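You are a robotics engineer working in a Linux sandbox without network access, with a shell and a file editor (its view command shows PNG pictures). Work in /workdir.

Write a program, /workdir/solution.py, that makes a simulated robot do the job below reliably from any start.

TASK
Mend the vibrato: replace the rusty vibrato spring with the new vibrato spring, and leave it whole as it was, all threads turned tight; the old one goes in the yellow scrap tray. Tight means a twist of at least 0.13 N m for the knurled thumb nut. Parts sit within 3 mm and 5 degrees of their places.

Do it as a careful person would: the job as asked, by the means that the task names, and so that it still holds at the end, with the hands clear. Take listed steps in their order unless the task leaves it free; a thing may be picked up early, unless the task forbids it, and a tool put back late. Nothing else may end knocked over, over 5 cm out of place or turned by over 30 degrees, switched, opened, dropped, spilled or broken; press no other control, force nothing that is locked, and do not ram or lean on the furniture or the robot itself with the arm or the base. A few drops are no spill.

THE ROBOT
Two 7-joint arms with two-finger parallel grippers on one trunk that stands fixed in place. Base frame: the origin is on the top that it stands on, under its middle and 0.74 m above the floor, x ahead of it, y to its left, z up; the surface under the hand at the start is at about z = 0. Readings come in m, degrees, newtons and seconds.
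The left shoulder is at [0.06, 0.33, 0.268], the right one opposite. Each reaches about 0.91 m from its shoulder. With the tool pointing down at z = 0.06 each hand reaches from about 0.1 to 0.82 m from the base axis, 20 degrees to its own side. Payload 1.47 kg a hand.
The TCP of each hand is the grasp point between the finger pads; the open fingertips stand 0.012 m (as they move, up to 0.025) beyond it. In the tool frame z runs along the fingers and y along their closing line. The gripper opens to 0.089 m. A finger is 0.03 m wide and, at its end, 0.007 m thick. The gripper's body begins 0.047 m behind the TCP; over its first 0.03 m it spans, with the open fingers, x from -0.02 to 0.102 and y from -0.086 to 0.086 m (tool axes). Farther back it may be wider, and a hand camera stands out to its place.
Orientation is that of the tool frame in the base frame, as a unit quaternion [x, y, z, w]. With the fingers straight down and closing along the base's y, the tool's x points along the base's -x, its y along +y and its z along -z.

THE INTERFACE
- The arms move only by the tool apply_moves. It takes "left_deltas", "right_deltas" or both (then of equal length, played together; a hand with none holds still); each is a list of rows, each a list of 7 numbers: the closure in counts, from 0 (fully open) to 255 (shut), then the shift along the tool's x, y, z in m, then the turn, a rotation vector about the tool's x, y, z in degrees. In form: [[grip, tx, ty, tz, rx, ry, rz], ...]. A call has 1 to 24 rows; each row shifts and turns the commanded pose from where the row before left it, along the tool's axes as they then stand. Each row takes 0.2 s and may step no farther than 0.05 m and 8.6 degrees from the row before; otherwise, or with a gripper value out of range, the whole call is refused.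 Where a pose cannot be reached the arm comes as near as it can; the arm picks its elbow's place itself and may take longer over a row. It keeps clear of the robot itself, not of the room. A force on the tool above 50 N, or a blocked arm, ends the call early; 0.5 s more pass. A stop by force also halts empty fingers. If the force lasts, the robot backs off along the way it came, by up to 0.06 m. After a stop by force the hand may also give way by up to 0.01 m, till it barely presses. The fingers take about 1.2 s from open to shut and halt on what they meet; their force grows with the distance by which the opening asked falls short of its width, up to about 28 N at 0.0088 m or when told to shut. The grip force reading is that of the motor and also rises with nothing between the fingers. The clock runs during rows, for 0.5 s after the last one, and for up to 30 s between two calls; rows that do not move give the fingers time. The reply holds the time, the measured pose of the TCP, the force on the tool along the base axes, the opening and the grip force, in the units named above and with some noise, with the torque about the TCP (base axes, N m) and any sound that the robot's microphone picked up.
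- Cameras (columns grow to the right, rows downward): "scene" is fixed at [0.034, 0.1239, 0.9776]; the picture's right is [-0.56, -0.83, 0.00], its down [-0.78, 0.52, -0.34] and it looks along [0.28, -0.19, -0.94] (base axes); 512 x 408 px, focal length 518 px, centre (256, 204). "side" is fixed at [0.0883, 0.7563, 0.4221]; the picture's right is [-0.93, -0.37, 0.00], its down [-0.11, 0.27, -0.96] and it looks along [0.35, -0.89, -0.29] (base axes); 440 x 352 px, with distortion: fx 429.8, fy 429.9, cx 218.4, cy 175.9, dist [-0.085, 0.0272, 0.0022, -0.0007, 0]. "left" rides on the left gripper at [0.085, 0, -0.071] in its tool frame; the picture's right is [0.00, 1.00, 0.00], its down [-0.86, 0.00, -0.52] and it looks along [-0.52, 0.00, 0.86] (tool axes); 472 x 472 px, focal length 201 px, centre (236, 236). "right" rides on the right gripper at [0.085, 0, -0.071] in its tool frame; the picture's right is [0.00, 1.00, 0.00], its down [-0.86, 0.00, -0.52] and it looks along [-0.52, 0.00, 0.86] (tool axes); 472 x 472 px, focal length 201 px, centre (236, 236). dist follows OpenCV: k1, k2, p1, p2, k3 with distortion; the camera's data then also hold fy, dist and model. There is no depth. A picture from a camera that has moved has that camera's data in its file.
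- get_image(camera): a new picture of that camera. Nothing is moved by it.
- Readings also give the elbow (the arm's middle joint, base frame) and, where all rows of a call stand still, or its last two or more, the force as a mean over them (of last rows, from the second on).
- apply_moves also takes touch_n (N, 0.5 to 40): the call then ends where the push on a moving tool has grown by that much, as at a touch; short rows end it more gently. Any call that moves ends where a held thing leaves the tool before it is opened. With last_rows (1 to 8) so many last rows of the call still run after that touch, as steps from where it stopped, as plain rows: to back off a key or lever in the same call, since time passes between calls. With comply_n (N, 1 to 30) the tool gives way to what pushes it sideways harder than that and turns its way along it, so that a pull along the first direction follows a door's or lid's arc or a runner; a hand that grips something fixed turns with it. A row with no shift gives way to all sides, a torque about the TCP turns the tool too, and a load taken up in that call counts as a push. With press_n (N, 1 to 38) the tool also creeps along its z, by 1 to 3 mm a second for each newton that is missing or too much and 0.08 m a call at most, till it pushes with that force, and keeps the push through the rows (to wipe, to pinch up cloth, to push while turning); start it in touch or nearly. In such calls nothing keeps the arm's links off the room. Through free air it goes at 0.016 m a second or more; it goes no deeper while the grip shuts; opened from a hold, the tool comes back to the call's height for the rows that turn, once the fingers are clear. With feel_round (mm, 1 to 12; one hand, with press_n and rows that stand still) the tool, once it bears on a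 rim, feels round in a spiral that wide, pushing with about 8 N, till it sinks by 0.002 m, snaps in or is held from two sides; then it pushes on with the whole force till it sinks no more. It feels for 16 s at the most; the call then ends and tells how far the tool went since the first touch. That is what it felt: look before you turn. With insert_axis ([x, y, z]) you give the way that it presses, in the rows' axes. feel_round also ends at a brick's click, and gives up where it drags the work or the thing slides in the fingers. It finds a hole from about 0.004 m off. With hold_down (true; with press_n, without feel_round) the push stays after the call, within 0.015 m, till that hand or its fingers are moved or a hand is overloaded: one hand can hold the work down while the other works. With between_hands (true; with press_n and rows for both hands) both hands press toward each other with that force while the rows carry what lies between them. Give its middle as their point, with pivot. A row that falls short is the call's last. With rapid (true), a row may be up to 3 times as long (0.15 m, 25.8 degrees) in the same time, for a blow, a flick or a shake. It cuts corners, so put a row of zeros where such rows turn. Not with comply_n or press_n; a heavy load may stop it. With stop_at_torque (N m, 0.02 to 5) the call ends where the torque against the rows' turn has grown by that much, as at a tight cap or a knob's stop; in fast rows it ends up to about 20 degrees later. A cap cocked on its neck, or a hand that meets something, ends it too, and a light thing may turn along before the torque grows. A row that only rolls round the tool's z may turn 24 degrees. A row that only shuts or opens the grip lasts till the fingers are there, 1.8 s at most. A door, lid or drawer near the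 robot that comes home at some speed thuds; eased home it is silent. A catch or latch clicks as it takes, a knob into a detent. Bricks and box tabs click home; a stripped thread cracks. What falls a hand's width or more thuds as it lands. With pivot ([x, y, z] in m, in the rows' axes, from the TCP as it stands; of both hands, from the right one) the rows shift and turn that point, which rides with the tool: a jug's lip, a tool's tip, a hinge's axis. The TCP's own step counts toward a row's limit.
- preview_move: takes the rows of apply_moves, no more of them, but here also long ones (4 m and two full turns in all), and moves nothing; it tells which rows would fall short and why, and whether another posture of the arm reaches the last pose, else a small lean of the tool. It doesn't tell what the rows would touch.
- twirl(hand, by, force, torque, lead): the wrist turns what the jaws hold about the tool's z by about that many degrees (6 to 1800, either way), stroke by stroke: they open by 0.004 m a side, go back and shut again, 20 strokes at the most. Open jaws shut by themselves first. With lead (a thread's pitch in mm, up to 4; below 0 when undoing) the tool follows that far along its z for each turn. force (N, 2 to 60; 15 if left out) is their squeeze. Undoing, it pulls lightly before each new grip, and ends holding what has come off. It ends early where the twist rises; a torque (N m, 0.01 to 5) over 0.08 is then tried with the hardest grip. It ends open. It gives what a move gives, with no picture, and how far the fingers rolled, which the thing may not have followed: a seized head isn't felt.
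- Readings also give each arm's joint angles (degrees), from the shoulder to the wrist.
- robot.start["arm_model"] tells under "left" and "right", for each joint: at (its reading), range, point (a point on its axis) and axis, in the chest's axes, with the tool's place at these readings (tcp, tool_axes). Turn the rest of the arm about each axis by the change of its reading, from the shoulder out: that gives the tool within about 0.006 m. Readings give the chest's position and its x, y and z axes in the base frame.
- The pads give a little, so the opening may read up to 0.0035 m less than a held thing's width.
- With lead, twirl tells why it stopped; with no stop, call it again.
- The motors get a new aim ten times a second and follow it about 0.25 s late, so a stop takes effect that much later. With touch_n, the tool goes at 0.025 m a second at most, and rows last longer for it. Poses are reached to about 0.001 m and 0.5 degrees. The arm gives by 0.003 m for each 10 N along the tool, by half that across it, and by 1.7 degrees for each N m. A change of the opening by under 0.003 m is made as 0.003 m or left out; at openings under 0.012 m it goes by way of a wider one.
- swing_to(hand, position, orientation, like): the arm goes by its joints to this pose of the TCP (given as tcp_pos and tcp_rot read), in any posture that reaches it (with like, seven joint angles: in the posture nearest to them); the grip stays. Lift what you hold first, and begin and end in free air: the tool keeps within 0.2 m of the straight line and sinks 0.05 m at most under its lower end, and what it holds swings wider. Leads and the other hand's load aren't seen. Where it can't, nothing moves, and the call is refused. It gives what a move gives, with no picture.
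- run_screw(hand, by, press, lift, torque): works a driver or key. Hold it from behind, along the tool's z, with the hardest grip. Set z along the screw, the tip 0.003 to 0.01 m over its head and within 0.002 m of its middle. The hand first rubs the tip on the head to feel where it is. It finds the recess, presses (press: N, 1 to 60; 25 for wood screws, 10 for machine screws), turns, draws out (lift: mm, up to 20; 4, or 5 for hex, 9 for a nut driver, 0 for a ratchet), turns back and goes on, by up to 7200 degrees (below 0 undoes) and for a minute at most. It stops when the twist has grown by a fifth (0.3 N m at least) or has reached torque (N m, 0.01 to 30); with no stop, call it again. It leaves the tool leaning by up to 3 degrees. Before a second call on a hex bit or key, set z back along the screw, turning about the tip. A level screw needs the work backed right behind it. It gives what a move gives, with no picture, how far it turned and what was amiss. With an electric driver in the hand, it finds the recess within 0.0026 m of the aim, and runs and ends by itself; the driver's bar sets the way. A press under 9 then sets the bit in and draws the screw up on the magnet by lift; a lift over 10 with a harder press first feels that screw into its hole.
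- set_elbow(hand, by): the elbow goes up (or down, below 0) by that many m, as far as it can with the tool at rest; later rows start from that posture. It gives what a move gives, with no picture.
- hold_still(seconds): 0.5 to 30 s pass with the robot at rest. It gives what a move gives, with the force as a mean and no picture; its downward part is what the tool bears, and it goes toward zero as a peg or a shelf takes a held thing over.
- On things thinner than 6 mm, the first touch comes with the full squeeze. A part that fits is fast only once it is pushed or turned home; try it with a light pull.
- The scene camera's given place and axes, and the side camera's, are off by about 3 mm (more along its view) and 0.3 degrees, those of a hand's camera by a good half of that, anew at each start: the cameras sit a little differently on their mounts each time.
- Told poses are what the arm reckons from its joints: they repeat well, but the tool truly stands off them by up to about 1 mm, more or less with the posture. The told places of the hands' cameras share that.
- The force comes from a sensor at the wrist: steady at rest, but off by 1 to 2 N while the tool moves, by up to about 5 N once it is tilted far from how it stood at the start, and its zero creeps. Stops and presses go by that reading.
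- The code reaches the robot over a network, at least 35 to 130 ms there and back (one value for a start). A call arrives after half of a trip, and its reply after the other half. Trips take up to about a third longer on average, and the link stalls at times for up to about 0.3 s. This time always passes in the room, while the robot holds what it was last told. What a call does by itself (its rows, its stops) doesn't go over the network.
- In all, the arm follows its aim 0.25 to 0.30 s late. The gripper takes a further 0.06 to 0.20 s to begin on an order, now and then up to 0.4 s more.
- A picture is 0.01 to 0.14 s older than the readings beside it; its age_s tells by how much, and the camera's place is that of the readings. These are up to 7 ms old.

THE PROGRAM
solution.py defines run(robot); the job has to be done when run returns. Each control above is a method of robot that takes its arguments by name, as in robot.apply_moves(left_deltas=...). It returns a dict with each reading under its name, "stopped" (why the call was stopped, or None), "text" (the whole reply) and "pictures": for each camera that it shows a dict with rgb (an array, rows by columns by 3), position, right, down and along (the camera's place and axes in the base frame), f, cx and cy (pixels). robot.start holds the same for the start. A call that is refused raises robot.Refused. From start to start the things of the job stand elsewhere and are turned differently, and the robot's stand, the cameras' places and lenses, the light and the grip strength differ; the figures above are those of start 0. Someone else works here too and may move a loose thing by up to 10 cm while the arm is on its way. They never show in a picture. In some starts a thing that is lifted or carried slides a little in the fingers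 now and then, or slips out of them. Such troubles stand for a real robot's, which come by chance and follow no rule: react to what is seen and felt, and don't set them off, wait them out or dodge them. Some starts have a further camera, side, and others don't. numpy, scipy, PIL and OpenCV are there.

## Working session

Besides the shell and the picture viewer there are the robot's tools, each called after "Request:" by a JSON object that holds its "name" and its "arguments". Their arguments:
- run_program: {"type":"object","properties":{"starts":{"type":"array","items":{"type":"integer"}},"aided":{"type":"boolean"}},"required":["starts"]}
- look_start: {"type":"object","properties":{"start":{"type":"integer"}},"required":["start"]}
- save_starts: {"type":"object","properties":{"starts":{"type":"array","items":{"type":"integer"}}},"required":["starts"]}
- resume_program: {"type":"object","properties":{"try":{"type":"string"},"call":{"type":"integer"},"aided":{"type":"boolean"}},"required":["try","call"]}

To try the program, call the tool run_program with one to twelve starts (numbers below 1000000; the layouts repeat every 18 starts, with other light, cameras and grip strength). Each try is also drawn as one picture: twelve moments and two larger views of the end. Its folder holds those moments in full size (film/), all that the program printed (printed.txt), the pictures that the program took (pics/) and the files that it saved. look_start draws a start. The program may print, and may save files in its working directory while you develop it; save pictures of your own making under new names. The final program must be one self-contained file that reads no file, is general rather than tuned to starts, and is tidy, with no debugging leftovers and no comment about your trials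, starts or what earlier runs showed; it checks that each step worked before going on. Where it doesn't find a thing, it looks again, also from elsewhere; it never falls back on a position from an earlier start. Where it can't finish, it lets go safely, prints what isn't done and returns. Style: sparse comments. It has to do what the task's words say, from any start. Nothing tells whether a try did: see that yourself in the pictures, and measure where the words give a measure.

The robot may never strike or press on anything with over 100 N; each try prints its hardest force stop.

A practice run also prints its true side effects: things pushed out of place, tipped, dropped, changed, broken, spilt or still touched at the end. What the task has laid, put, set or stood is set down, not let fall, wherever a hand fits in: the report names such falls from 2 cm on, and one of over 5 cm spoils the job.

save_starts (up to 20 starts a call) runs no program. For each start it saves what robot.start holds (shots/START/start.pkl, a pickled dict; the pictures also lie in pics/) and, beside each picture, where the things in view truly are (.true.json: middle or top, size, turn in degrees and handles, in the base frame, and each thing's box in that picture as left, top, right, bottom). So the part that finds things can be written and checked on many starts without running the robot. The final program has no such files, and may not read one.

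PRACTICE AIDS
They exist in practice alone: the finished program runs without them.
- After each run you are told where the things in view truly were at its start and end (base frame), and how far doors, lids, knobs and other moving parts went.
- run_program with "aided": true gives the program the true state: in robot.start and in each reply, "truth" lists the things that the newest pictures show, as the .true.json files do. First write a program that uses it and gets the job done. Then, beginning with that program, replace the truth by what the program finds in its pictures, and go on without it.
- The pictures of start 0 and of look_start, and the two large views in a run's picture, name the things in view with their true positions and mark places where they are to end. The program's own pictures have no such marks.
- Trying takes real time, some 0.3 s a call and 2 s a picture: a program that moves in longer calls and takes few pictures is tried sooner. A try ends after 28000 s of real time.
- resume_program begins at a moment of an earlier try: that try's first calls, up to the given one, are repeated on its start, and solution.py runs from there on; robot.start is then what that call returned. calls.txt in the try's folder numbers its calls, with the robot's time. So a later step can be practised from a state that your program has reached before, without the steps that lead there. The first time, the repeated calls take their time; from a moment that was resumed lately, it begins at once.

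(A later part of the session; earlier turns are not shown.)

View /workdir/v.png

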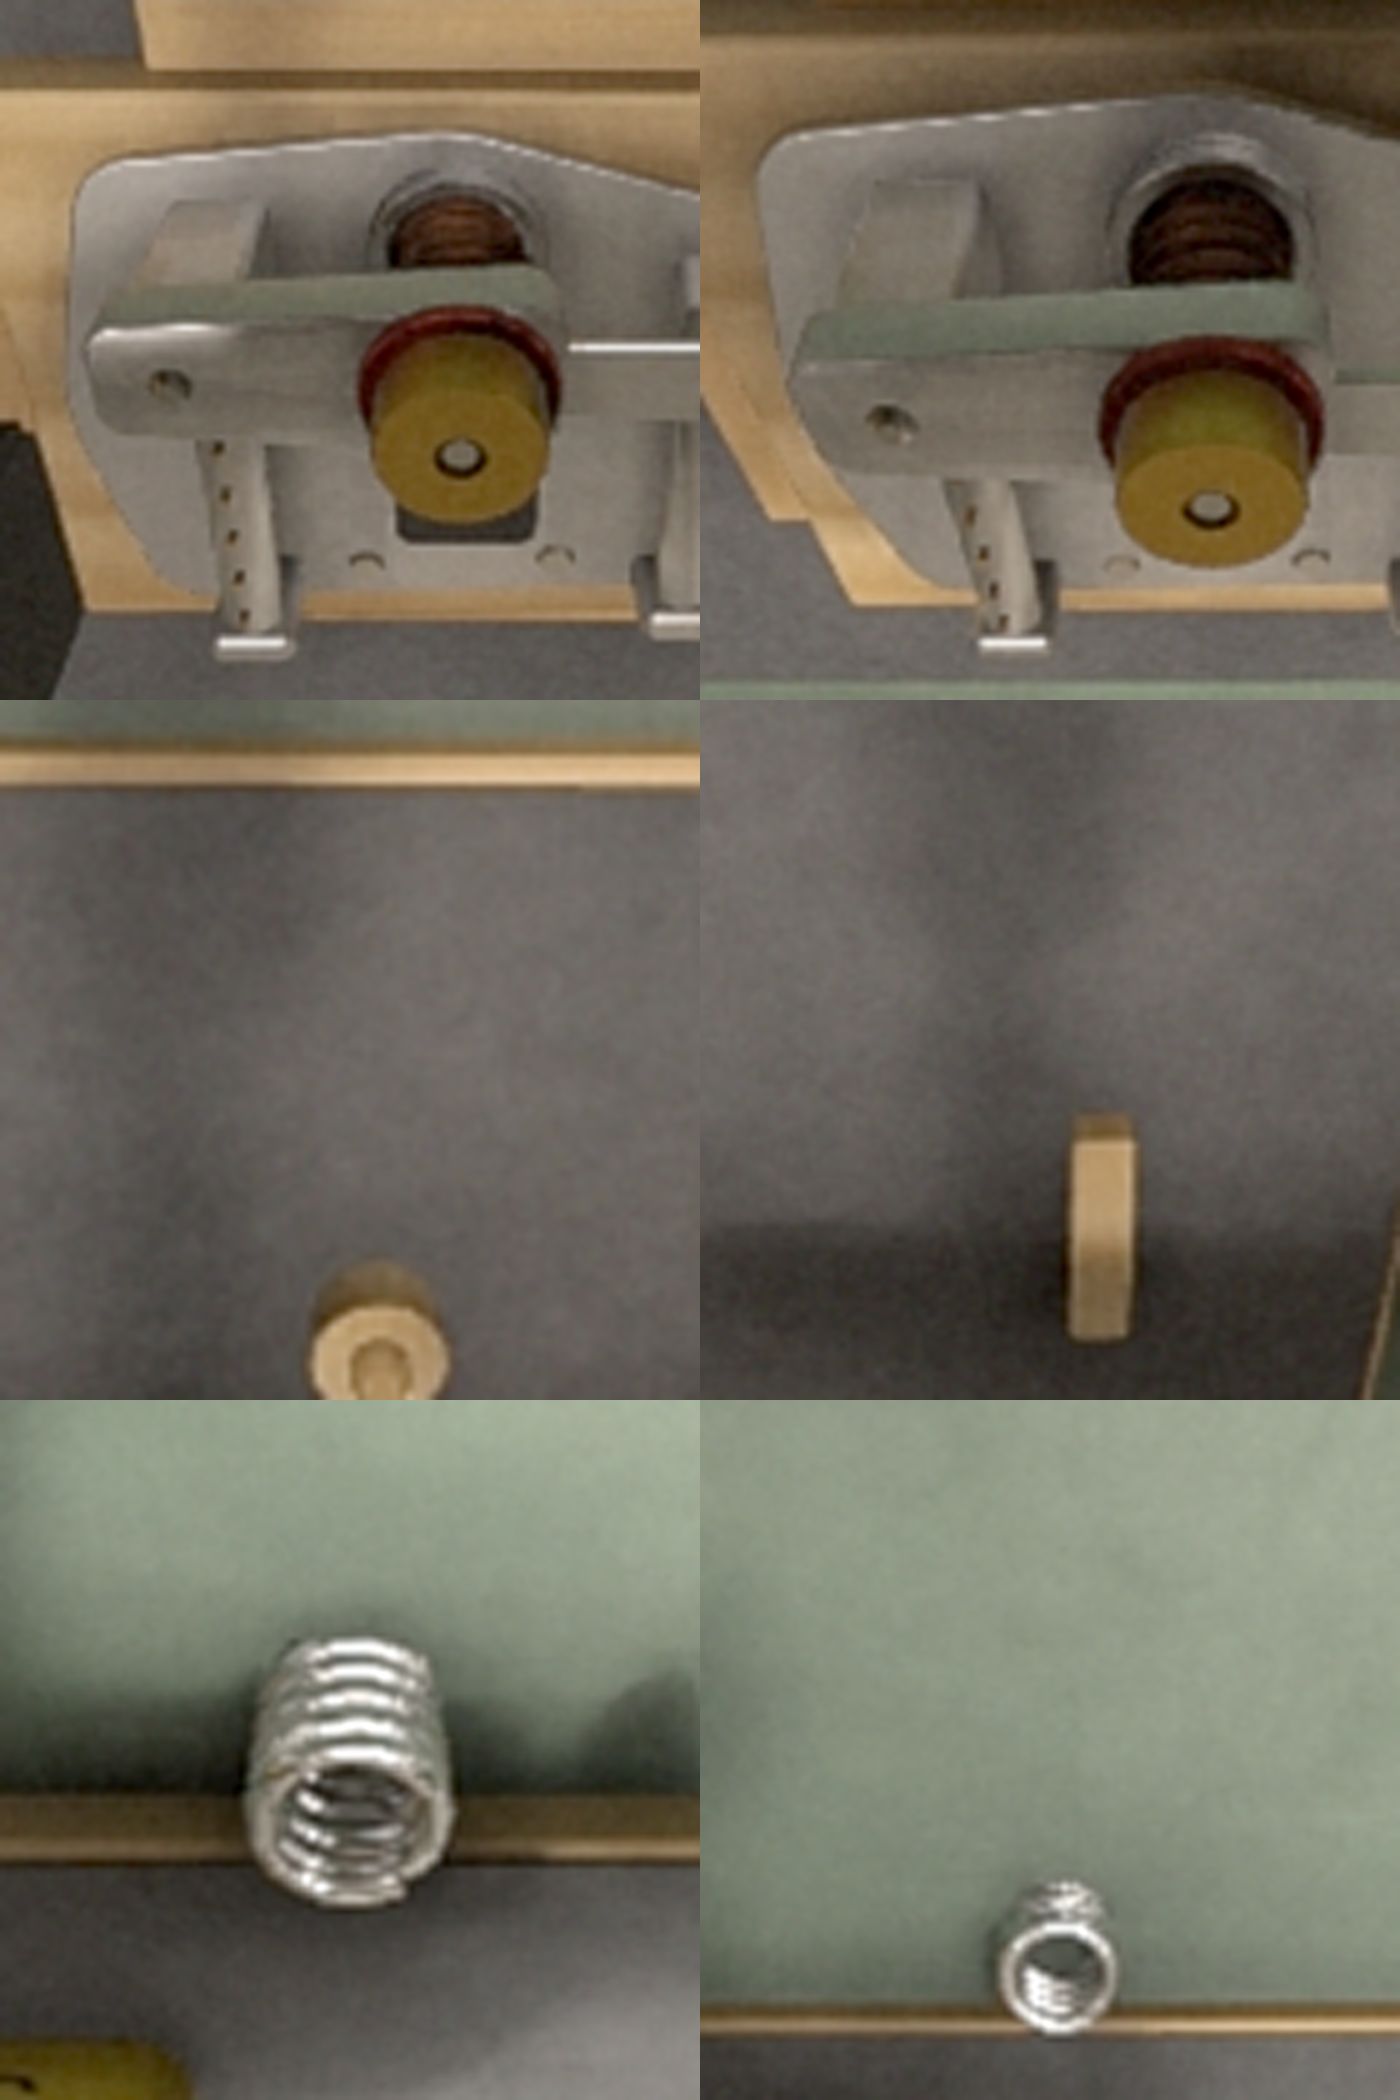

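```bash
cd /workdir && cat > dev/base.py <<'E'
import numpy as np, cv2, pickle
from scipy.spatial.transform import Rotation as Rot

def down(yaw=0., tilt=0., roll=0.):
    """tool down; yaw about base z; tilt>0 swings fingers forward (away from camera side)"""
    return Rot.from_euler('z',yaw,degrees=True)*Rot.from_euler('x',roll,degrees=True)*Rot.from_euler('y',180-tilt,degrees=True)

class Hand:
    def __init__(s,robot,name):
        s.r=robot;s.n=name;s.last=robot.start;s.g=0;s.sync()
    def sync(s): s.cp,s.cR=s.p,s.R
    @property
    def p(s): return np.array(s.last[s.n+'_tcp_pos'])
    @property
    def R(s): return Rot.from_quat(s.last[s.n+'_tcp_rot'])
    def rows(s,p,R,g=None,step=0.04,astep=8.):
        g=s.g if g is None else g
        p0,R0=s.cp,s.cR
        rv=(R0.inv()*R).as_rotvec()
        n=int(max(1,np.ceil(np.linalg.norm(p-p0)/step),np.ceil(np.degrees(np.linalg.norm(rv))/astep)))
        out=[]
        for i in range(n):
            Ri=R0*Rot.from_rotvec(rv*i/n)
            out.append([g]+list(map(float,Ri.inv().apply((p-p0)/n)))+list(map(float,np.degrees(rv/n))))
        return out
    def call(s,rows,**k):
        s.last=s.r.apply_moves(**{s.n+'_deltas':rows},**k);return s.last
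    def go(s,p,R=None,g=None,step=0.04,astep=8.,**k):
        R=s.cR if R is None else R
        if g is not None:s.g=g
        p=np.array(p,float)
        rows=s.rows(p,R,None,step,astep)
        s.cp,s.cR=p,R
        for i in range(0,len(rows),24):
            s.call(rows[i:i+24],**k)
            if s.last['stopped']:s.sync();break
        s.say('go %s'%np.round(p,4))
        return s.last
    def rel(s,d,**k): return s.go(s.cp+d,**k)
    def still(s,t=0.5):
        s.last=s.r.hold_still(seconds=t);s.say('still')
    def grip(s,g):
        s.g=g;s.call([[g,0,0,0,0,0,0]]);s.say('grip %d'%g)
    def say(s,t):
        L=s.last;n=s.n
        e=s.R.as_euler('xyz',degrees=True);e[0]=(e[0]%360)-180;e[2]=(e[2]%360)-180
        print(t,'| t',L['time_s'],'p',L[n+'_tcp_pos'],'e',np.round(e,1),'F',L[n+'_contact_force'],'T',L[n+'_ft_torque'],'op',L[n+'_opening'],'ff',L[n+'_finger_force'],'J7',L[n+'_joint angles'][6],'stop',L['stopped'])
    def extra(s):
        print('   >>',[l for l in s.last['text'].split('\n') if not l.startswith(('left_','right_','chest','time_s'))])
    def pic(s,name,cam=None):
        cam=cam or s.n
        r=s.r.get_image(camera=cam);p=r['pictures'][cam]
        cv2.imwrite(name+'.png',p['rgb'][:,:,::-1]);pickle.dump((p,r.get('truth'),{k:v for k,v in r.items() if k!='pictures'}),open(name+'.pkl','wb'))
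        s.tr=r.get('truth')
        return p
    def pt(s,*names):
        for t in s.tr:
            if any(n in t['name'] for n in names):print('   truth',t['name'],t.get('centre'),t.get('yaw'),t.get('tilt'))
E
cat > dev/e2.py <<'E'
def run(robot):
    L=Hand(robot,'left');R=Hand(robot,'right')
    N=np.array([0.282,0.03,0.079])
    R.go([0.35,-0.33,0.3],down())
    L.go([0.33,0.26,0.2],down());L.still();L.still();L.still()
    L.go([0.33,0.26,0.06]);L.still();L.still()
    for g in (0,100,150,170,180,190,200,230,255):
        L.grip(g)
        L.go([0.33,0.26,0.02],step=0.002,touch_n=3); L.extra(); L.still()
        L.go([0.33,0.26,0.045]);L.still()
    L.grip(140)
    L.go([0.30,0.2,0.15]);L.go(N+[0,0,0.06]);L.go(N+[0,0,0.022]);L.still();L.pic('n0')
    L.last=robot.twirl(hand='left',by=-720,force=20,lead=-1.0);L.say('twirl');print(L.last['text']);L.pic('n1');L.pt('nut')
E
cat dev/base.py dev/e2.py > solution.py
```

```text
(no output)
```

Request:
{"name": "run_program", "arguments": {"starts": [0], "aided": true}}

```text
start 0: the program ran to its end; ended at 132 s after 61 calls; force stops 0; side effects: none; picture: runs/003_start0/film.png
truly, at the start (base frame, m): new vibrato spring middle [0.208, -0.142, 0.013], turned -145.0 degrees; vibrato arm middle [0.282, 0.073, 0.066], turned -90.0 degrees; fibre washer middle [0.282, 0.03, 0.072], turned -90.0 degrees; knurled thumb nut middle [0.282, 0.03, 0.079], turned -90.0 degrees; rusty vibrato spring middle [0.282, 0.03, 0.048], turned -90.0 degrees; scrap tray top [0.303, -0.205, 0.016], turned -90.0 degrees; yellow scrap tray middle [0.303, -0.205, 0.024], turned -90.0 degrees; vibrato tailpiece middle [0.318, 0.03, 0.048], turned -90.0 degrees; vibrato leaflet middle [0.608, 0.068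, 0.133], turned -85.0 degrees; grey work board middle [0.333, 0.04, 0.012], turned -90.0 degrees
truly, at the end (base frame, m): new vibrato spring middle [0.208, -0.142, 0.013], turned -145.0 degrees; vibrato arm middle [0.282, 0.073, 0.066], turned -90.0 degrees; fibre washer middle [0.282, 0.03, 0.073], turned -90.0 degrees; knurled thumb nut middle [0.282, 0.03, 0.081], turned -90.0 degrees; rusty vibrato spring middle [0.282, 0.03, 0.049], turned -90.0 degrees; scrap tray top [0.303, -0.205, 0.016], turned -90.0 degrees; vibrato tailpiece middle [0.318, 0.03, 0.048], turned -90.0 degrees; grey work board middle [0.333, 0.04, 0.012], turned -90.0 degrees; yellow scrap tray middle [0.303, -0.205, 0.024], turned -90.0 degrees; vibrato leaflet middle [0.608, 0.068, 0.133], turned -85.0 degrees; polishing cloth middle [0.196, -0.53, 0.018], its own corners [[0.13, -0.466, 0.001], [0.102, -0.546, 0.023], [0.252, -0.526, 0.001], [0.221, -0.424, 0.001]], 25% lying open
rce on the tool changed by as much as was asked; the commanded pose now lies on the row's line, as far along as the tool got
   >> ["left joints allow a turn about the tool's z of: [50.0, -360.0]", "stopped in row 6 (left hand): the force on the tool changed by as much as was asked; the commanded pose now lies on the row's line, as far along as the tool got"]
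still | t 63.3 p [0.3298, 0.2597, 0.0362] e [ 0.  -0.1  0. ] F [-0.1, 0.0, 0.2] T [0.0, -0.01, 0.01] op 0.0 ff 23.1 J7 -155.4 stop None
go [0.33  0.26  0.045] | t 64.1 p [0.33, 0.26, 0.045] e [0. 0. 0.] F [0.0, 0.1, -0.1] T [-0.02, -0.01, 0.0] op 0.0 ff 22.2 J7 -154.6 stop None
still | t 65.1 p [0.3301, 0.26, 0.045] e [ 0.  -0.1  0. ] F [-0.2, 0.1, 0.0] T [-0.01, -0.02, 0.0] op 0.0 ff 22.6 J7 -154.7 stop None
grip 140 | t 66.5 p [0.3301, 0.26, 0.0449] e [ 0.  -0.1  0. ] F [0.0, 0.0, -0.1] T [0.0, 0.0, 0.0] op 0.04 ff 0.0 J7 -154.7 stop None
go [0.3  0.2  0.15] | t 67.8 p [0.2995, 0.2, 0.1494] e [0.  0.1 0. ] F [0.2, 0.3, 0.0] T [-0.05, 0.04, 0.0] op 0.04 ff 0.1 J7 -142.3 stop None
go [0.282 0.03  0.139] | t 70.2 p [0.2819, 0.0305, 0.139] e [0. 0. 0.] F [-0.2, 0.1, -0.1] T [-0.02, -0.04, 0.0] op 0.04 ff 0.1 J7 -125.9 stop None
go [0.282 0.03  0.101] | t 71.8 p [0.2824, 0.0297, 0.1011] e [-0.1  0.   0. ] F [0.1, -0.1, 0.0] T [0.02, 0.02, 0.0] op 0.04 ff 0.1 J7 -126.1 stop None
still | t 72.8 p [0.2824, 0.0298, 0.1011] e [-0.1  0.   0. ] F [-0.1, 0.0, 0.2] T [0.0, -0.01, 0.0] op 0.04 ff 0.1 J7 -126.1 stop None
twirl | t 131.5 p [0.281, 0.0303, 0.1028] e [  0.3  -0.2 179.5] F [0.0, 0.1, 0.2] T [-0.02, 0.0, -0.01] op 0.0328 ff 0.1 J7 50.6 stop None
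time_s: 131.5
left_tcp_pos: [0.281, 0.0303, 0.1028]
left_tcp_rot: [1.0, -0.004, 0.002, -0.003]
left_contact_force: [0.0, 0.1, 0.2]
left_mean force: [0.02, 0.08, 0.18]
left_ft_torque: [-0.02, 0.0, -0.01]
left_opening: 0.0328
left_finger_force: 0.1
left_joint angles: [32.2, -6.9, 21.7, 146.9, 3.5, 39.7, 50.6]
left_elbow: [0.061, 0.306, 0.5651]
right_tcp_pos: [0.3493, -0.3304, 0.2995]
right_tcp_rot: [0.0, 1.0, 0.0, 0.0]
right_contact_force: [0.1, 0.1, 0.3]
right_mean force: [0.03, 0.26, 0.22]
right_ft_torque: [-0.02, 0.01, 0.0]
right_opening: 0.0888
right_finger_force: 0.0
right_joint angles: [63.4, -56.3, -40.2, 135.5, -32.5, 92.8, -143.5]
right_elbow: [-0.0089, -0.543, 0.464]
chest position: [-0.0, 0.0, 0.2679]
chest axes: [[1.0, 0.0, 0.0], [0.0, 1.0, 0.0], [0.0, 0.0, 1.0]]
fingers rolled: -720.0
strokes: 6
   truth knurled thumb nut [0.282, 0.03, 0.081] -90.0 0
```

```bash
cd /workdir; cut -c1-230 $(ls -d runs/* | tail -1)/printed.txt
```

```text
go [ 0.35 -0.33  0.3 ] | t 1.4 p [0.3488, -0.3308, 0.2995] e [-0.2  0.2 -0. ] F [-0.2, 0.0, 0.0] T [-0.01, -0.02, 0.0] op 0.0888 ff 0.1 J7 -143.5 stop None
go [0.33 0.26 0.2 ] | t 3.2 p [0.3298, 0.2596, 0.1995] e [ 0.2  0.  -0.1] F [0.1, 0.0, -0.1] T [-0.01, 0.01, 0.0] op 0.0888 ff 0.1 J7 -152.9 stop None
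still | t 4.2 p [0.33, 0.2593, 0.1999] e [0. 0. 0.] F [0.1, 0.0, 0.1] T [-0.01, 0.01, 0.0] op 0.0888 ff 0.0 J7 -152.7 stop None
still | t 5.2 p [0.33, 0.2593, 0.1999] e [0. 0. 0.] F [0.2, 0.0, 0.0] T [0.0, 0.03, 0.0] op 0.0888 ff 0.0 J7 -152.7 stop None
still | t 6.3 p [0.33, 0.2593, 0.1999] e [0. 0. 0.] F [0.0, 0.0, 0.0] T [0.0, 0.0, 0.0] op 0.0888 ff 0.3 J7 -152.7 stop None
go [0.33 0.26 0.06] | t 7.7 p [0.3302, 0.2604, 0.0598] e [ 0.  -0.2  0. ] F [0.5, 0.0, -0.2] T [0.0, 0.05, 0.0] op 0.0888 ff 0.0 J7 -154.0 stop None
still | t 8.7 p [0.3301, 0.2604, 0.0597] e [0. 0. 0.] F [0.0, 0.1, 0.0] T [-0.02, -0.02, 0.0] op 0.0888 ff 0.1 J7 -153.9 stop None
still | t 9.7 p [0.3301, 0.2604, 0.0597] e [0. 0. 0.] F [0.0, 0.1, 0.1] T [-0.02, -0.01, 0.01] op 0.0888 ff 0.0 J7 -153.9 stop None
grip 0 | t 10.5 p [0.3301, 0.2604, 0.0597] e [0. 0. 0.] F [0.1, 0.1, 0.0] T [-0.02, 0.0, 0.0] op 0.0888 ff 0.1 J7 -153.9 stop None
go [0.33 0.26 0.02] | t 15.1 p [0.3306, 0.2607, 0.0242] e [0. 0. 0.] F [0.0, 0.1, 0.8] T [-0.01, 0.02, 0.0] op 0.0888 ff 0.1 J7 -157.2 stop stopped in row 20 (left hand): the force on the tool changed by as much as was asked; the 
   >> ["left joints allow a turn about the tool's z of: [20.0, -350.0]", "stopped in row 20 (left hand): the force on the tool changed by as much as was asked; the commanded pose now lies on the row's line, as far along as the too
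still | t 16.1 p [0.3306, 0.2607, 0.0242] e [0. 0. 0.] F [-0.3, 0.5, 0.7] T [-0.04, -0.01, 0.0] op 0.0888 ff 0.6 J7 -157.2 stop None
go [0.33  0.26  0.045] | t 16.9 p [0.3296, 0.2594, 0.0446] e [0.1 0.1 0. ] F [0.2, 0.1, -0.1] T [-0.01, 0.03, 0.0] op 0.0888 ff 0.1 J7 -154.5 stop None
still | t 17.9 p [0.3297, 0.2595, 0.0444] e [0. 0. 0.] F [0.0, 0.1, -0.1] T [-0.01, 0.01, 0.0] op 0.0888 ff 0.1 J7 -154.6 stop None
grip 100 | t 19.3 p [0.3297, 0.2595, 0.0444] e [0. 0. 0.] F [0.0, 0.2, 0.0] T [-0.03, 0.01, 0.0] op 0.054 ff 0.1 J7 -154.6 stop None
go [0.33 0.26 0.02] | t 21.4 p [0.3302, 0.2592, 0.034] e [0. 0. 0.] F [0.0, 0.0, 0.5] T [-0.02, -0.02, 0.0] op 0.054 ff 0.1 J7 -155.5 stop stopped in row 8 (left hand): the force on the tool changed by as much as was asked; the co
   >> ["left joints allow a turn about the tool's z of: [50.0, -350.0]", "stopped in row 8 (left hand): the force on the tool changed by as much as was asked; the commanded pose now lies on the row's line, as far along as the tool
still | t 22.5 p [0.3301, 0.2592, 0.034] e [0. 0. 0.] F [-0.1, 0.0, 0.4] T [-0.01, -0.05, 0.0] op 0.054 ff 0.5 J7 -155.5 stop None
go [0.33  0.26  0.045] | t 23.2 p [0.3299, 0.2605, 0.0449] e [ 0.1  0.  -0. ] F [-0.2, 0.1, -0.1] T [-0.02, -0.02, 0.0] op 0.054 ff 0.0 J7 -154.7 stop None
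still | t 24.3 p [0.3299, 0.2605, 0.0447] e [0. 0. 0.] F [-0.1, 0.1, -0.1] T [-0.01, -0.01, -0.01] op 0.054 ff 0.2 J7 -154.7 stop None
grip 150 | t 25.5 p [0.3299, 0.2605, 0.0447] e [0. 0. 0.] F [-0.2, 0.1, -0.1] T [-0.01, -0.02, 0.0] op 0.0368 ff 0.0 J7 -154.7 stop None
go [0.33 0.26 0.02] | t 27.3 p [0.3294, 0.2599, 0.0363] e [0. 0. 0.] F [0.0, 0.2, 0.5] T [-0.01, 0.0, 0.01] op 0.0368 ff 0.1 J7 -155.3 stop stopped in row 6 (left hand): the force on the tool changed by as much as was asked; the c
   >> ["left joints allow a turn about the tool's z of: [50.0, -360.0]", "stopped in row 6 (left hand): the force on the tool changed by as much as was asked; the commanded pose now lies on the row's line, as far along as the tool
still | t 28.3 p [0.3293, 0.2599, 0.0363] e [0. 0. 0.] F [0.0, 0.1, 0.3] T [0.0, 0.01, 0.01] op 0.0368 ff 0.0 J7 -155.3 stop None
go [0.33  0.26  0.045] | t 29.1 p [0.3297, 0.2607, 0.0448] e [0. 0. 0.] F [-0.2, 0.1, 0.0] T [-0.01, -0.03, 0.0] op 0.0368 ff 0.1 J7 -154.7 stop None
still | t 30.1 p [0.33, 0.2606, 0.0451] e [0. 0. 0.] F [-0.1, 0.1, -0.1] T [-0.02, -0.02, 0.0] op 0.0368 ff 0.1 J7 -154.8 stop None
grip 170 | t 31.1 p [0.33, 0.2606, 0.045] e [0. 0. 0.] F [0.0, 0.1, 0.0] T [-0.02, -0.01, 0.01] op 0.03 ff 0.0 J7 -154.8 stop None
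go [0.33 0.26 0.02] | t 33.0 p [0.3302, 0.2607, 0.0367] e [ 0.  -0.1  0. ] F [-0.2, 0.2, 0.7] T [-0.02, -0.03, 0.0] op 0.03 ff 0.1 J7 -155.5 stop stopped in row 6 (left hand): the force on the tool changed by as much as was asked;
   >> ["left joints allow a turn about the tool's z of: [50.0, -360.0]", "stopped in row 6 (left hand): the force on the tool changed by as much as was asked; the commanded pose now lies on the row's line, as far along as the tool
still | t 34.0 p [0.3302, 0.2606, 0.0367] e [0. 0. 0.] F [-0.3, 0.2, 0.6] T [-0.02, -0.01, 0.0] op 0.03 ff 0.0 J7 -155.5 stop None
go [0.33  0.26  0.045] | t 34.8 p [0.33, 0.2601, 0.0452] e [ 0.1  0.  -0. ] F [-0.1, 0.0, -0.2] T [0.01, -0.02, 0.0] op 0.03 ff 0.1 J7 -154.7 stop None
still | t 35.8 p [0.33, 0.2601, 0.045] e [0. 0. 0.] F [-0.1, -0.1, -0.1] T [0.01, -0.02, -0.01] op 0.03 ff 0.0 J7 -154.7 stop None
grip 180 | t 37.1 p [0.3299, 0.2601, 0.0449] e [0. 0. 0.] F [-0.1, 0.1, -0.1] T [-0.01, -0.02, 0.0] op 0.026 ff 0.0 J7 -154.7 stop None
go [0.33 0.26 0.02] | t 39.0 p [0.3304, 0.2599, 0.0368] e [ 0.  -0.1  0. ] F [-0.1, 0.0, 1.0] T [0.01, 0.02, 0.01] op 0.026 ff 0.0 J7 -155.4 stop stopped in row 6 (left hand): the force on the tool changed by as much as was asked;
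   >> ["left joints allow a turn about the tool's z of: [50.0, -360.0]", "stopped in row 6 (left hand): the force on the tool changed by as much as was asked; the commanded pose now lies on the row's line, as far along as the tool
still | t 40.0 p [0.3305, 0.2598, 0.0368] e [0. 0. 0.] F [-0.1, 0.0, 0.6] T [0.0, 0.02, 0.0] op 0.026 ff 0.0 J7 -155.4 stop None
go [0.33  0.26  0.045] | t 40.8 p [0.3295, 0.2606, 0.0454] e [0. 0. 0.] F [-0.2, 0.2, 0.1] T [0.0, -0.02, 0.0] op 0.026 ff 0.0 J7 -154.6 stop None
still | t 41.8 p [0.3297, 0.2606, 0.0454] e [0. 0. 0.] F [0.0, 0.1, 0.0] T [-0.02, 0.0, -0.01] op 0.026 ff 0.0 J7 -154.6 stop None
grip 190 | t 43.1 p [0.3297, 0.2606, 0.0454] e [0. 0. 0.] F [0.1, 0.1, 0.1] T [-0.02, 0.01, -0.01] op 0.0228 ff 0.1 J7 -154.6 stop None
go [0.33 0.26 0.02] | t 44.9 p [0.3295, 0.2595, 0.037] e [0. 0. 0.] F [0.1, 0.1, 0.6] T [-0.01, 0.0, 0.0] op 0.0228 ff 0.1 J7 -155.2 stop stopped in row 6 (left hand): the force on the tool changed by as much as was asked; the com
   >> ["left joints allow a turn about the tool's z of: [50.0, -360.0]", "stopped in row 6 (left hand): the force on the tool changed by as much as was asked; the commanded pose now lies on the row's line, as far along as the tool
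still | t 45.9 p [0.3295, 0.2595, 0.037] e [0. 0. 0.] F [0.0, 0.0, 0.5] T [0.02, -0.01, 0.0] op 0.0228 ff 0.1 J7 -155.2 stop None
go [0.33  0.26  0.045] | t 46.7 p [0.3299, 0.2608, 0.045] e [0. 0. 0.] F [0.0, 0.0, 0.0] T [0.0, 0.0, 0.0] op 0.0228 ff 0.0 J7 -154.7 stop None
still | t 47.8 p [0.33, 0.2606, 0.0447] e [0. 0. 0.] F [-0.1, 0.1, 0.0] T [-0.01, -0.01, 0.0] op 0.0228 ff 0.1 J7 -154.8 stop None
grip 200 | t 49.0 p [0.33, 0.2606, 0.0446] e [0. 0. 0.] F [-0.2, 0.1, -0.1] T [-0.01, -0.03, 0.0] op 0.0188 ff 0.0 J7 -154.8 stop None
go [0.33 0.26 0.02] | t 50.8 p [0.33, 0.2606, 0.0371] e [ 0.  -0.1  0. ] F [-0.3, 0.2, 0.8] T [-0.02, -0.01, 0.0] op 0.0188 ff 0.0 J7 -155.4 stop stopped in row 6 (left hand): the force on the tool changed by as much as was asked;
   >> ["left joints allow a turn about the tool's z of: [50.0, -360.0]", "stopped in row 6 (left hand): the force on the tool changed by as much as was asked; the commanded pose now lies on the row's line, as far along as the tool
still | t 51.9 p [0.3301, 0.2606, 0.0371] e [0. 0. 0.] F [-0.2, 0.0, 0.5] T [0.01, -0.01, 0.01] op 0.0188 ff 0.1 J7 -155.4 stop None
go [0.33  0.26  0.045] | t 52.6 p [0.3299, 0.26, 0.045] e [0. 0. 0.] F [-0.2, 0.1, 0.1] T [-0.02, -0.03, 0.0] op 0.0188 ff 0.0 J7 -154.7 stop None
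still | t 53.7 p [0.3299, 0.26, 0.0449] e [0. 0. 0.] F [-0.2, 0.0, 0.1] T [0.01, -0.03, 0.0] op 0.0188 ff 0.1 J7 -154.7 stop None
grip 230 | t 54.9 p [0.3299, 0.26, 0.0449] e [0. 0. 0.] F [-0.1, 0.1, 0.1] T [-0.01, -0.01, -0.01] op 0.008 ff 0.0 J7 -154.7 stop None
go [0.33 0.26 0.02] | t 56.6 p [0.3302, 0.26, 0.0369] e [ 0.  -0.1  0. ] F [-0.2, 0.1, 0.6] T [-0.02, -0.02, 0.0] op 0.008 ff 0.0 J7 -155.3 stop stopped in row 6 (left hand): the force on the tool changed by as much as was asked; 
   >> ["left joints allow a turn about the tool's z of: [50.0, -360.0]", "stopped in row 6 (left hand): the force on the tool changed by as much as was asked; the commanded pose now lies on the row's line, as far along as the tool
still | t 57.7 p [0.3303, 0.26, 0.0369] e [0. 0. 0.] F [-0.1, 0.0, 0.2] T [-0.01, 0.0, 0.0] op 0.008 ff 0.1 J7 -155.3 stop None
go [0.33  0.26  0.045] | t 58.4 p [0.3301, 0.2599, 0.0448] e [0. 0. 0.] F [0.0, 0.1, 0.1] T [-0.02, 0.0, -0.01] op 0.008 ff 0.1 J7 -154.6 stop None
still | t 59.5 p [0.33, 0.2599, 0.0446] e [0. 0. 0.] F [0.0, 0.1, 0.2] T [-0.01, -0.01, 0.0] op 0.008 ff 0.0 J7 -154.7 stop None
grip 255 | t 60.5 p [0.33, 0.2599, 0.0446] e [ 0.  -0.1  0. ] F [0.0, 0.1, 0.1] T [-0.02, -0.01, -0.01] op 0.0 ff 22.9 J7 -154.7 stop None
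go [0.33 0.26 0.02] | t 62.2 p [0.3297, 0.2598, 0.0361] e [ 0.  -0.1  0. ] F [0.0, 0.1, 0.2] T [-0.01, -0.01, 0.0] op 0.0 ff 23.4 J7 -155.4 stop stopped in row 6 (left hand): the force on the tool changed by as much as was asked; 
   >> ["left joints allow a turn about the tool's z of: [50.0, -360.0]", "stopped in row 6 (left hand): the force on the tool changed by as much as was asked; the commanded pose now lies on the row's line, as far along as the tool
still | t 63.3 p [0.3298, 0.2597, 0.0362] e [ 0.  -0.1  0. ] F [-0.1, 0.0, 0.2] T [0.0, -0.01, 0.01] op 0.0 ff 23.1 J7 -155.4 stop None
go [0.33  0.26  0.045] | t 64.1 p [0.33, 0.26, 0.045] e [0. 0. 0.] F [0.0, 0.1, -0.1] T [-0.02, -0.01, 0.0] op 0.0 ff 22.2 J7 -154.6 stop None
still | t 65.1 p [0.3301, 0.26, 0.045] e [ 0.  -0.1  0. ] F [-0.2, 0.1, 0.0] T [-0.01, -0.02, 0.0] op 0.0 ff 22.6 J7 -154.7 stop None
grip 140 | t 66.5 p [0.3301, 0.26, 0.0449] e [ 0.  -0.1  0. ] F [0.0, 0.0, -0.1] T [0.0, 0.0, 0.0] op 0.04 ff 0.0 J7 -154.7 stop None
go [0.3  0.2  0.15] | t 67.8 p [0.2995, 0.2, 0.1494] e [0.  0.1 0. ] F [0.2, 0.3, 0.0] T [-0.05, 0.04, 0.0] op 0.04 ff 0.1 J7 -142.3 stop None
go [0.282 0.03  0.139] | t 70.2 p [0.2819, 0.0305, 0.139] e [0. 0. 0.] F [-0.2, 0.1, -0.1] T [-0.02, -0.04, 0.0] op 0.04 ff 0.1 J7 -125.9 stop None
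go [0.282 0.03  0.101] | t 71.8 p [0.2824, 0.0297, 0.1011] e [-0.1  0.   0. ] F [0.1, -0.1, 0.0] T [0.02, 0.02, 0.0] op 0.04 ff 0.1 J7 -126.1 stop None
still | t 72.8 p [0.2824, 0.0298, 0.1011] e [-0.1  0.   0. ] F [-0.1, 0.0, 0.2] T [0.0, -0.01, 0.0] op 0.04 ff 0.1 J7 -126.1 stop None
twirl | t 131.5 p [0.281, 0.0303, 0.1028] e [  0.3  -0.2 179.5] F [0.0, 0.1, 0.2] T [-0.02, 0.0, -0.01] op 0.0328 ff 0.1 J7 50.6 stop None
time_s: 131.5
left_tcp_pos: [0.281, 0.0303, 0.1028]
left_tcp_rot: [1.0, -0.004, 0.002, -0.003]
left_contact_force: [0.0, 0.1, 0.2]
left_mean force: [0.02, 0.08, 0.18]
left_ft_torque: [-0.02, 0.0, -0.01]
left_opening: 0.0328
left_finger_force: 0.1
left_joint angles: [32.2, -6.9, 21.7, 146.9, 3.5, 39.7, 50.6]
left_elbow: [0.061, 0.306, 0.5651]
right_tcp_pos: [0.3493, -0.3304, 0.2995]
right_tcp_rot: [0.0, 1.0, 0.0, 0.0]
right_contact_force: [0.1, 0.1, 0.3]
right_mean force: [0.03, 0.26, 0.22]
right_ft_torque: [-0.02, 0.01, 0.0]
right_opening: 0.0888
right_finger_force: 0.0
right_joint angles: [63.4, -56.3, -40.2, 135.5, -32.5, 92.8, -143.5]
right_elbow: [-0.0089, -0.543, 0.464]
chest position: [-0.0, 0.0, 0.2679]
chest axes: [[1.0, 0.0, 0.0], [0.0, 1.0, 0.0], [0.0, 0.0, 1.0]]
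fingers rolled: -720.0
strokes: 6
   truth knurled thumb nut [0.282, 0.03, 0.081] -90.0 0
```

```bash
cd /workdir && tail -4 runs/003_start0/calls.txt | cut -c1-200; python3 - <<'E'
import re
s=open('dev/base.py').read()
s=s.replace("""'stop',L['stopped'])""","""'stop',(L['stopped'] or '')[:70])""").replace("'| t',L['time_s'],","'|',")
open('dev/base.py','w').write(s)
E
cat > dev/e3.py <<'E'
def run(robot):
    L=Hand(robot,'left');R=Hand(robot,'right')
    for i in range(5):
        L.last=robot.twirl(hand='left',by=-720,force=20,lead=-1.0);L.say('twirl');L.extra();L.pic('n%d'%i);L.pt('nut','washer','arm')
        if L.last['left_opening']<0.024:break
    print({k:v for k,v in L.last.items() if not k.startswith(('left_','right_','text','truth','pict'))})
E
cat dev/base.py dev/e3.py > solution.py
```

```text
58 72.8 s hold_still
59 72.8 s get_image
60 131.5 s twirl
61 131.6 s get_image
```

Request:
{"name": "resume_program", "arguments": {"try": "003_start0", "call": 63, "aided": true}}

```text
refused: call: 1 to 61 in that try
```

Request:
{"name": "resume_program", "arguments": {"try": "003_start0", "call": 61, "aided": true}}

```text
start 0: the program ran to its end; ended at 267 s after 6 calls; force stops 0; side effects: vb nut is still touched; picture: runs/004_start0/film.png
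truly, at the start (base frame, m): new vibrato spring middle [0.208, -0.142, 0.013], turned -145.0 degrees; vibrato arm middle [0.282, 0.073, 0.066], turned -90.0 degrees; fibre washer middle [0.282, 0.03, 0.072], turned -90.0 degrees; knurled thumb nut middle [0.282, 0.03, 0.079], turned -90.0 degrees; rusty vibrato spring middle [0.282, 0.03, 0.048], turned -90.0 degrees; scrap tray top [0.303, -0.205, 0.016], turned -90.0 degrees; yellow scrap tray middle [0.303, -0.205, 0.024], turned -90.0 degrees; vibrato tailpiece middle [0.318, 0.03, 0.048], turned -90.0 degrees; vibrato leaflet middle [0.608, 0.068, 0.133], turned -85.0 degrees; grey work board middle [0.333, 0.04, 0.012], turned -90.0 degrees
truly, at the end (base frame, m): new vibrato spring middle [0.208, -0.142, 0.013], turned -145.0 degrees; vibrato arm middle [0.282, 0.074, 0.066], turned -90.0 degrees; fibre washer middle [0.282, 0.031, 0.073], turned -90.0 degrees; knurled thumb nut middle [0.282, 0.031, 0.091], turned 48.0 degrees; rusty vibrato spring middle [0.282, 0.031, 0.049], turned -90.0 degrees; scrap tray top [0.303, -0.205, 0.016], turned -90.0 degrees; vibrato tailpiece middle [0.318, 0.031, 0.048], turned -90.0 degrees; grey work board middle [0.333, 0.04, 0.012], turned -90.0 degrees; yellow scrap tray middle [0.303, -0.205, 0.024], turned -90.0 degrees; vibrato leaflet middle [0.608, 0.068, 0.133], turned -85.0 degrees; polishing cloth middle [0.196, -0.53, 0.018], its own corners [[0.13, -0.466, 0.001], [0.102, -0.546, 0.023], [0.252, -0.526, 0.001], [0.221, -0.424, 0.001]], 25% lying open
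twirl | p [0.2823, 0.0308, 0.1049] e [9.000e-01 1.000e-01 1.794e+02] F [-0.1, 0.3, 0.1] T [-0.04, -0.02, 0.0] op 0.0328 ff 0.1 J7 49.9 stop 
   >> ['fingers rolled: -720.0', 'strokes: 6']
   truth vibrato arm [0.282, 0.074, 0.066] -90.0 0
   truth fibre washer [0.283, 0.031, 0.073] -90.0 0
   truth knurled thumb nut [0.283, 0.031, 0.083] -90.0 0
twirl | p [0.2816, 0.0308, 0.1065] e [  1.1   0.2 178.7] F [0.2, 0.3, 0.0] T [-0.05, 0.02, 0.0] op 0.0328 ff 0.0 J7 45.5 stop 
   >> ['fingers rolled: -720.0', 'strokes: 6']
   truth vibrato arm [0.282, 0.074, 0.066] -90.0 0
   truth fibre washer [0.282, 0.031, 0.073] -90.0 0
   truth knurled thumb nut [0.282, 0.031, 0.085] -92.0 0
twirl | p [0.2818, 0.0309, 0.1117] e [ -0.6  -0.8 -41.1] F [0.1, 0.2, -0.2] T [-0.03, 0.01, -0.01] op 0.022 ff 27.6 J7 171.6 stop it has come off its thread and is still held
   >> ['fingers rolled: -140.0', 'strokes: 2', 'stopped: it has come off its thread and is still held']
   truth vibrato arm [0.282, 0.074, 0.066] -90.0 0
   truth fibre washer [0.282, 0.031, 0.073] -90.0 0
   truth knurled thumb nut [0.282, 0.031, 0.091] 48.0 2
{'stopped': 'it has come off its thread and is still held', 'time_s': 267.3, 'chest position': [-0.0, 0.0, 0.2679], 'chest axes': [[1.0, 0.0, 0.0], [0.0, 1.0, 0.0], [0.0, 0.0, 1.0]], 'fingers rolled': -140.0, 'strokes': 2}
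```

```bash
cd /workdir && tail -2 runs/004_start0/calls.txt | cut -c1-200; python3 - <<'E'
s=open('dev/base.py').read()
s=s.replace("""    def rel(s""","""    def spin(s,deg):
        n=int(np.ceil(abs(deg)/20));s.call([[s.g,0,0,0,0,0,-deg/n]]*n);s.cR=s.cR*Rot.from_euler('z',-deg,degrees=True)
    def rel(s""").replace("import numpy as np, cv2, pickle","import numpy as np, cv2, pickle\nnp.set_printoptions(suppress=True)")
open('dev/base.py','w').write(s)
E
cat > dev/tri.py <<'E'
import pickle,numpy as np,sys
def load(f): return pickle.load(open(f,'rb'))[0]
def ray(p,u,v):
    d=p['along']+p['right']*(u-p['cx'])/p['f']+p['down']*(v-p['cy'])/p['f'];return d
def onz(p,u,v,z):
    d=ray(p,u,v);return p['position']+d*(z-p['position'][2])/d[2]
def tri(obs):
    A=np.zeros((3,3));b=np.zeros(3)
    for p,u,v in obs:
        d=ray(p,u,v);d/=np.linalg.norm(d);M=np.eye(3)-np.outer(d,d);A+=M;b+=M@p['position']
    return np.linalg.solve(A,b)
def ortho(p,c,z,half,res=0.0001):
    import cv2
    n=int(2*half/res);g=(np.arange(n)-n/2+.5)*res
    X=np.stack(list(np.broadcast_arrays(c[0]-g[:,None],c[1]-g[None,:]))+[np.full((n,n),z)],-1)-p['position']
    w=X@p['along']
    return cv2.remap(p['rgb'],(X@p['right']/w*p['f']+p['cx']-.5).astype('f'),(X@p['down']/w*p['f']+p['cy']-.5).astype('f'),cv2.INTER_CUBIC)
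E
python3 - <<'E'
import sys;sys.path.insert(0,'dev')
from tri import *
np.set_printoptions(suppress=True,precision=4)
b0,b1,b2=[load(f'runs/002_start0/{n}.pkl') for n in('b0','b1','b2')]
a1=load('runs/002_start0/a1.pkl')
print('peg shoulder',tri([(b0,(1222-802)/1.7,(1735-1360)/1.7),(b1,200+380/7,150+(1362-700)/7),(a1,(1539-802)/1.7,354/1.7)]))
for z in(0.016,0.018,0.02):print('bar',onz(b2,180+403/5.833,170+440/5.833,z),onz(b2,180+400/5.833,170+640/5.833,z),onz(b2,180+403/5.833,170+412/5.833,0.012))
E
cat > dev/e3.py <<'E'
def run(robot):
    L=Hand(robot,'left');R=Hand(robot,'right');L.g=255
    N=np.array([0.282,0.031,0.079])
    L.rel([0,0,0.02]);L.spin(-319);L.go(N+[0,0,0.06],down());L.pic('h0');L.pt('nut')
    L.go([0.25,0.12,0.14]);L.go([0.27,0.28,0.12]);L.go([0.27,0.28,0.05]);L.go([0.27,0.28,0.03],step=0.002,touch_n=3);L.pic('h1');L.pt('nut')
    L.grip(150);L.rel([0,0,0.02]);L.pic('h2');L.pt('nut');L.rel([0,0,0.08])
    L.go(N+[0,0,0.06],down());L.go(N+[0,0,0.04]);L.pic('w0')
    L.go(N+[0,0,0.04],down(90));L.pic('w1');L.grip(140)
    L.go([0.282,0.031,0.094]);L.pic('w2');L.grip(200);L.pic('w3');L.pt('washer')
    L.rel([0,0,0.025],step=0.005);L.pic('w4');L.pt('washer')
E
cat dev/base.py dev/e3.py > solution.py
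```

```text
66 267.3 s twirl
67 267.4 s get_image
peg shoulder [0.2709 0.21   0.0201]
bar [0.3778 0.2992 0.016 ] [0.4086 0.2997 0.016 ] [0.3766 0.2994 0.012 ]
bar [0.3765 0.299  0.018 ] [0.4067 0.2995 0.018 ] [0.3766 0.2994 0.012 ]
bar [0.3751 0.2989 0.02  ] [0.4048 0.2993 0.02  ] [0.3766 0.2994 0.012 ]
```

Request:
{"name": "resume_program", "arguments": {"try": "004_start0", "call": 67, "aided": true}}

```text
start 0: the program ran to its end; ended at 293 s after 25 calls; force stops 0; side effects: vb washer is still touched; picture: runs/005_start0/film.png
truly, at the start (base frame, m): new vibrato spring middle [0.208, -0.142, 0.013], turned -145.0 degrees; vibrato arm middle [0.282, 0.073, 0.066], turned -90.0 degrees; fibre washer middle [0.282, 0.03, 0.072], turned -90.0 degrees; knurled thumb nut middle [0.282, 0.03, 0.079], turned -90.0 degrees; rusty vibrato spring middle [0.282, 0.03, 0.048], turned -90.0 degrees; scrap tray top [0.303, -0.205, 0.016], turned -90.0 degrees; yellow scrap tray middle [0.303, -0.205, 0.024], turned -90.0 degrees; vibrato tailpiece middle [0.318, 0.03, 0.048], turned -90.0 degrees; vibrato leaflet middle [0.608, 0.068, 0.133], turned -85.0 degrees; grey work board middle [0.333, 0.04, 0.012], turned -90.0 degrees
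truly, at the end (base frame, m): new vibrato spring middle [0.208, -0.142, 0.013], turned -145.0 degrees; vibrato arm middle [0.282, 0.074, 0.066], turned -90.0 degrees; fibre washer middle [0.281, 0.03, 0.098], turned -90.0 degrees; knurled thumb nut middle [0.27, 0.28, 0.018], turned 89.0 degrees; rusty vibrato spring middle [0.282, 0.031, 0.049], turned -90.0 degrees; scrap tray top [0.303, -0.205, 0.016], turned -90.0 degrees; vibrato tailpiece middle [0.318, 0.031, 0.048], turned -90.0 degrees; grey work board middle [0.333, 0.04, 0.012], turned -90.0 degrees; yellow scrap tray middle [0.303, -0.205, 0.024], turned -90.0 degrees; vibrato leaflet middle [0.608, 0.068, 0.133], turned -85.0 degrees; polishing cloth middle [0.196, -0.53, 0.018], its own corners [[0.13, -0.466, 0.001], [0.102, -0.546, 0.023], [0.252, -0.526, 0.001], [0.221, -0.424, 0.001]], 25% lying open
F [0.3, 0.1, -0.4] T [-0.03, 0.04, -0.01] op 0.022 ff 27.8 J7 168.2 stop 
go [0.282 0.031 0.139] | p [0.2819, 0.0305, 0.1393] e [ 0.1 -0.1  0.3] F [0.1, 0.2, -0.2] T [-0.04, 0.01, 0.0] op 0.022 ff 27.8 J7 -131.0 stop 
   truth knurled thumb nut [0.282, 0.03, 0.118] 89.0 1
go [0.25 0.12 0.14] | p [0.2487, 0.1197, 0.1401] e [ 0.1 -0.1  0.3] F [0.3, 0.1, -0.1] T [-0.01, 0.03, 0.0] op 0.022 ff 27.9 J7 -141.0 stop 
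go [0.27 0.28 0.12] | p [0.268, 0.2797, 0.1193] e [ 0.2 -0.1  0.3] F [0.2, 0.0, 0.0] T [-0.01, 0.02, 0.0] op 0.022 ff 27.8 J7 -164.5 stop 
go [0.27 0.28 0.05] | p [0.2687, 0.2797, 0.0502] e [ 0.1 -0.1  0.3] F [0.1, 0.3, -0.2] T [-0.04, 0.01, 0.0] op 0.022 ff 28.2 J7 -162.3 stop 
go [0.27 0.28 0.03] | p [0.2693, 0.2798, 0.0389] e [ 0.1 -0.1  0.3] F [0.1, 0.2, 1.0] T [-0.04, 0.02, 0.0] op 0.022 ff 27.5 J7 -162.3 stop stopped in row 8 (left hand): the force on the tool changed by as much
   truth knurled thumb nut [0.27, 0.28, 0.018] 89.0 1
grip 150 | p [0.2692, 0.2798, 0.0389] e [ 0.1 -0.1  0.3] F [0.2, 0.4, 0.3] T [-0.06, 0.02, 0.0] op 0.0368 ff 0.0 J7 -162.3 stop 
go [0.2693 0.2798 0.0589] | p [0.2693, 0.28, 0.059] e [ 0.1 -0.   0.3] F [0.3, 0.2, 0.1] T [-0.04, 0.04, 0.01] op 0.0368 ff 0.1 J7 -162.3 stop 
   truth knurled thumb nut [0.27, 0.28, 0.018] 89.0 0
go [0.2693 0.2798 0.1389] | p [0.2684, 0.2797, 0.1384] e [ 0.1 -0.   0.3] F [0.2, 0.0, 0.1] T [0.0, 0.02, -0.01] op 0.0368 ff 0.0 J7 -161.8 stop 
go [0.282 0.031 0.139] | p [0.2808, 0.0306, 0.1387] e [-0.3  0.2 -0.1] F [0.3, 0.1, 0.2] T [-0.02, 0.05, 0.0] op 0.0368 ff 0.1 J7 -129.9 stop 
go [0.282 0.031 0.119] | p [0.2808, 0.0315, 0.1182] e [-0.2  0.2 -0.1] F [0.0, 0.3, 0.1] T [-0.04, 0.01, 0.01] op 0.0368 ff 0.1 J7 -129.4 stop 
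go [0.282 0.031 0.119] | p [0.2812, 0.0311, 0.1184] e [ 0.2  0.2 90. ] F [0.2, 0.3, 0.3] T [-0.05, 0.02, 0.0] op 0.0368 ff 0.1 J7 -40.8 stop 
grip 140 | p [0.2813, 0.0311, 0.1184] e [ 0.3  0.2 89.8] F [0.1, 0.1, 0.2] T [-0.02, 0.0, 0.0] op 0.04 ff 0.0 J7 -40.9 stop 
go [0.282 0.031 0.094] | p [0.2808, 0.0312, 0.0934] e [ 0.2  0.3 89.8] F [0.1, 0.3, 0.3] T [-0.06, 0.03, 0.0] op 0.04 ff 0.1 J7 -39.2 stop 
grip 200 | p [0.2808, 0.031, 0.0936] e [ 0.3  0.2 89.8] F [0.2, 0.2, 0.4] T [-0.04, 0.03, -0.01] op 0.0256 ff 16.5 J7 -39.2 stop 
   truth fibre washer [0.281, 0.031, 0.073] -90.0 0
go [0.282 0.031 0.119] | p [0.2808, 0.0309, 0.1193] e [ 0.3  0.2 89.8] F [0.1, 0.3, 0.0] T [-0.05, 0.0, 0.0] op 0.0256 ff 17.1 J7 -40.9 stop 
   truth fibre washer [0.281, 0.03, 0.098] -90.0 0
```

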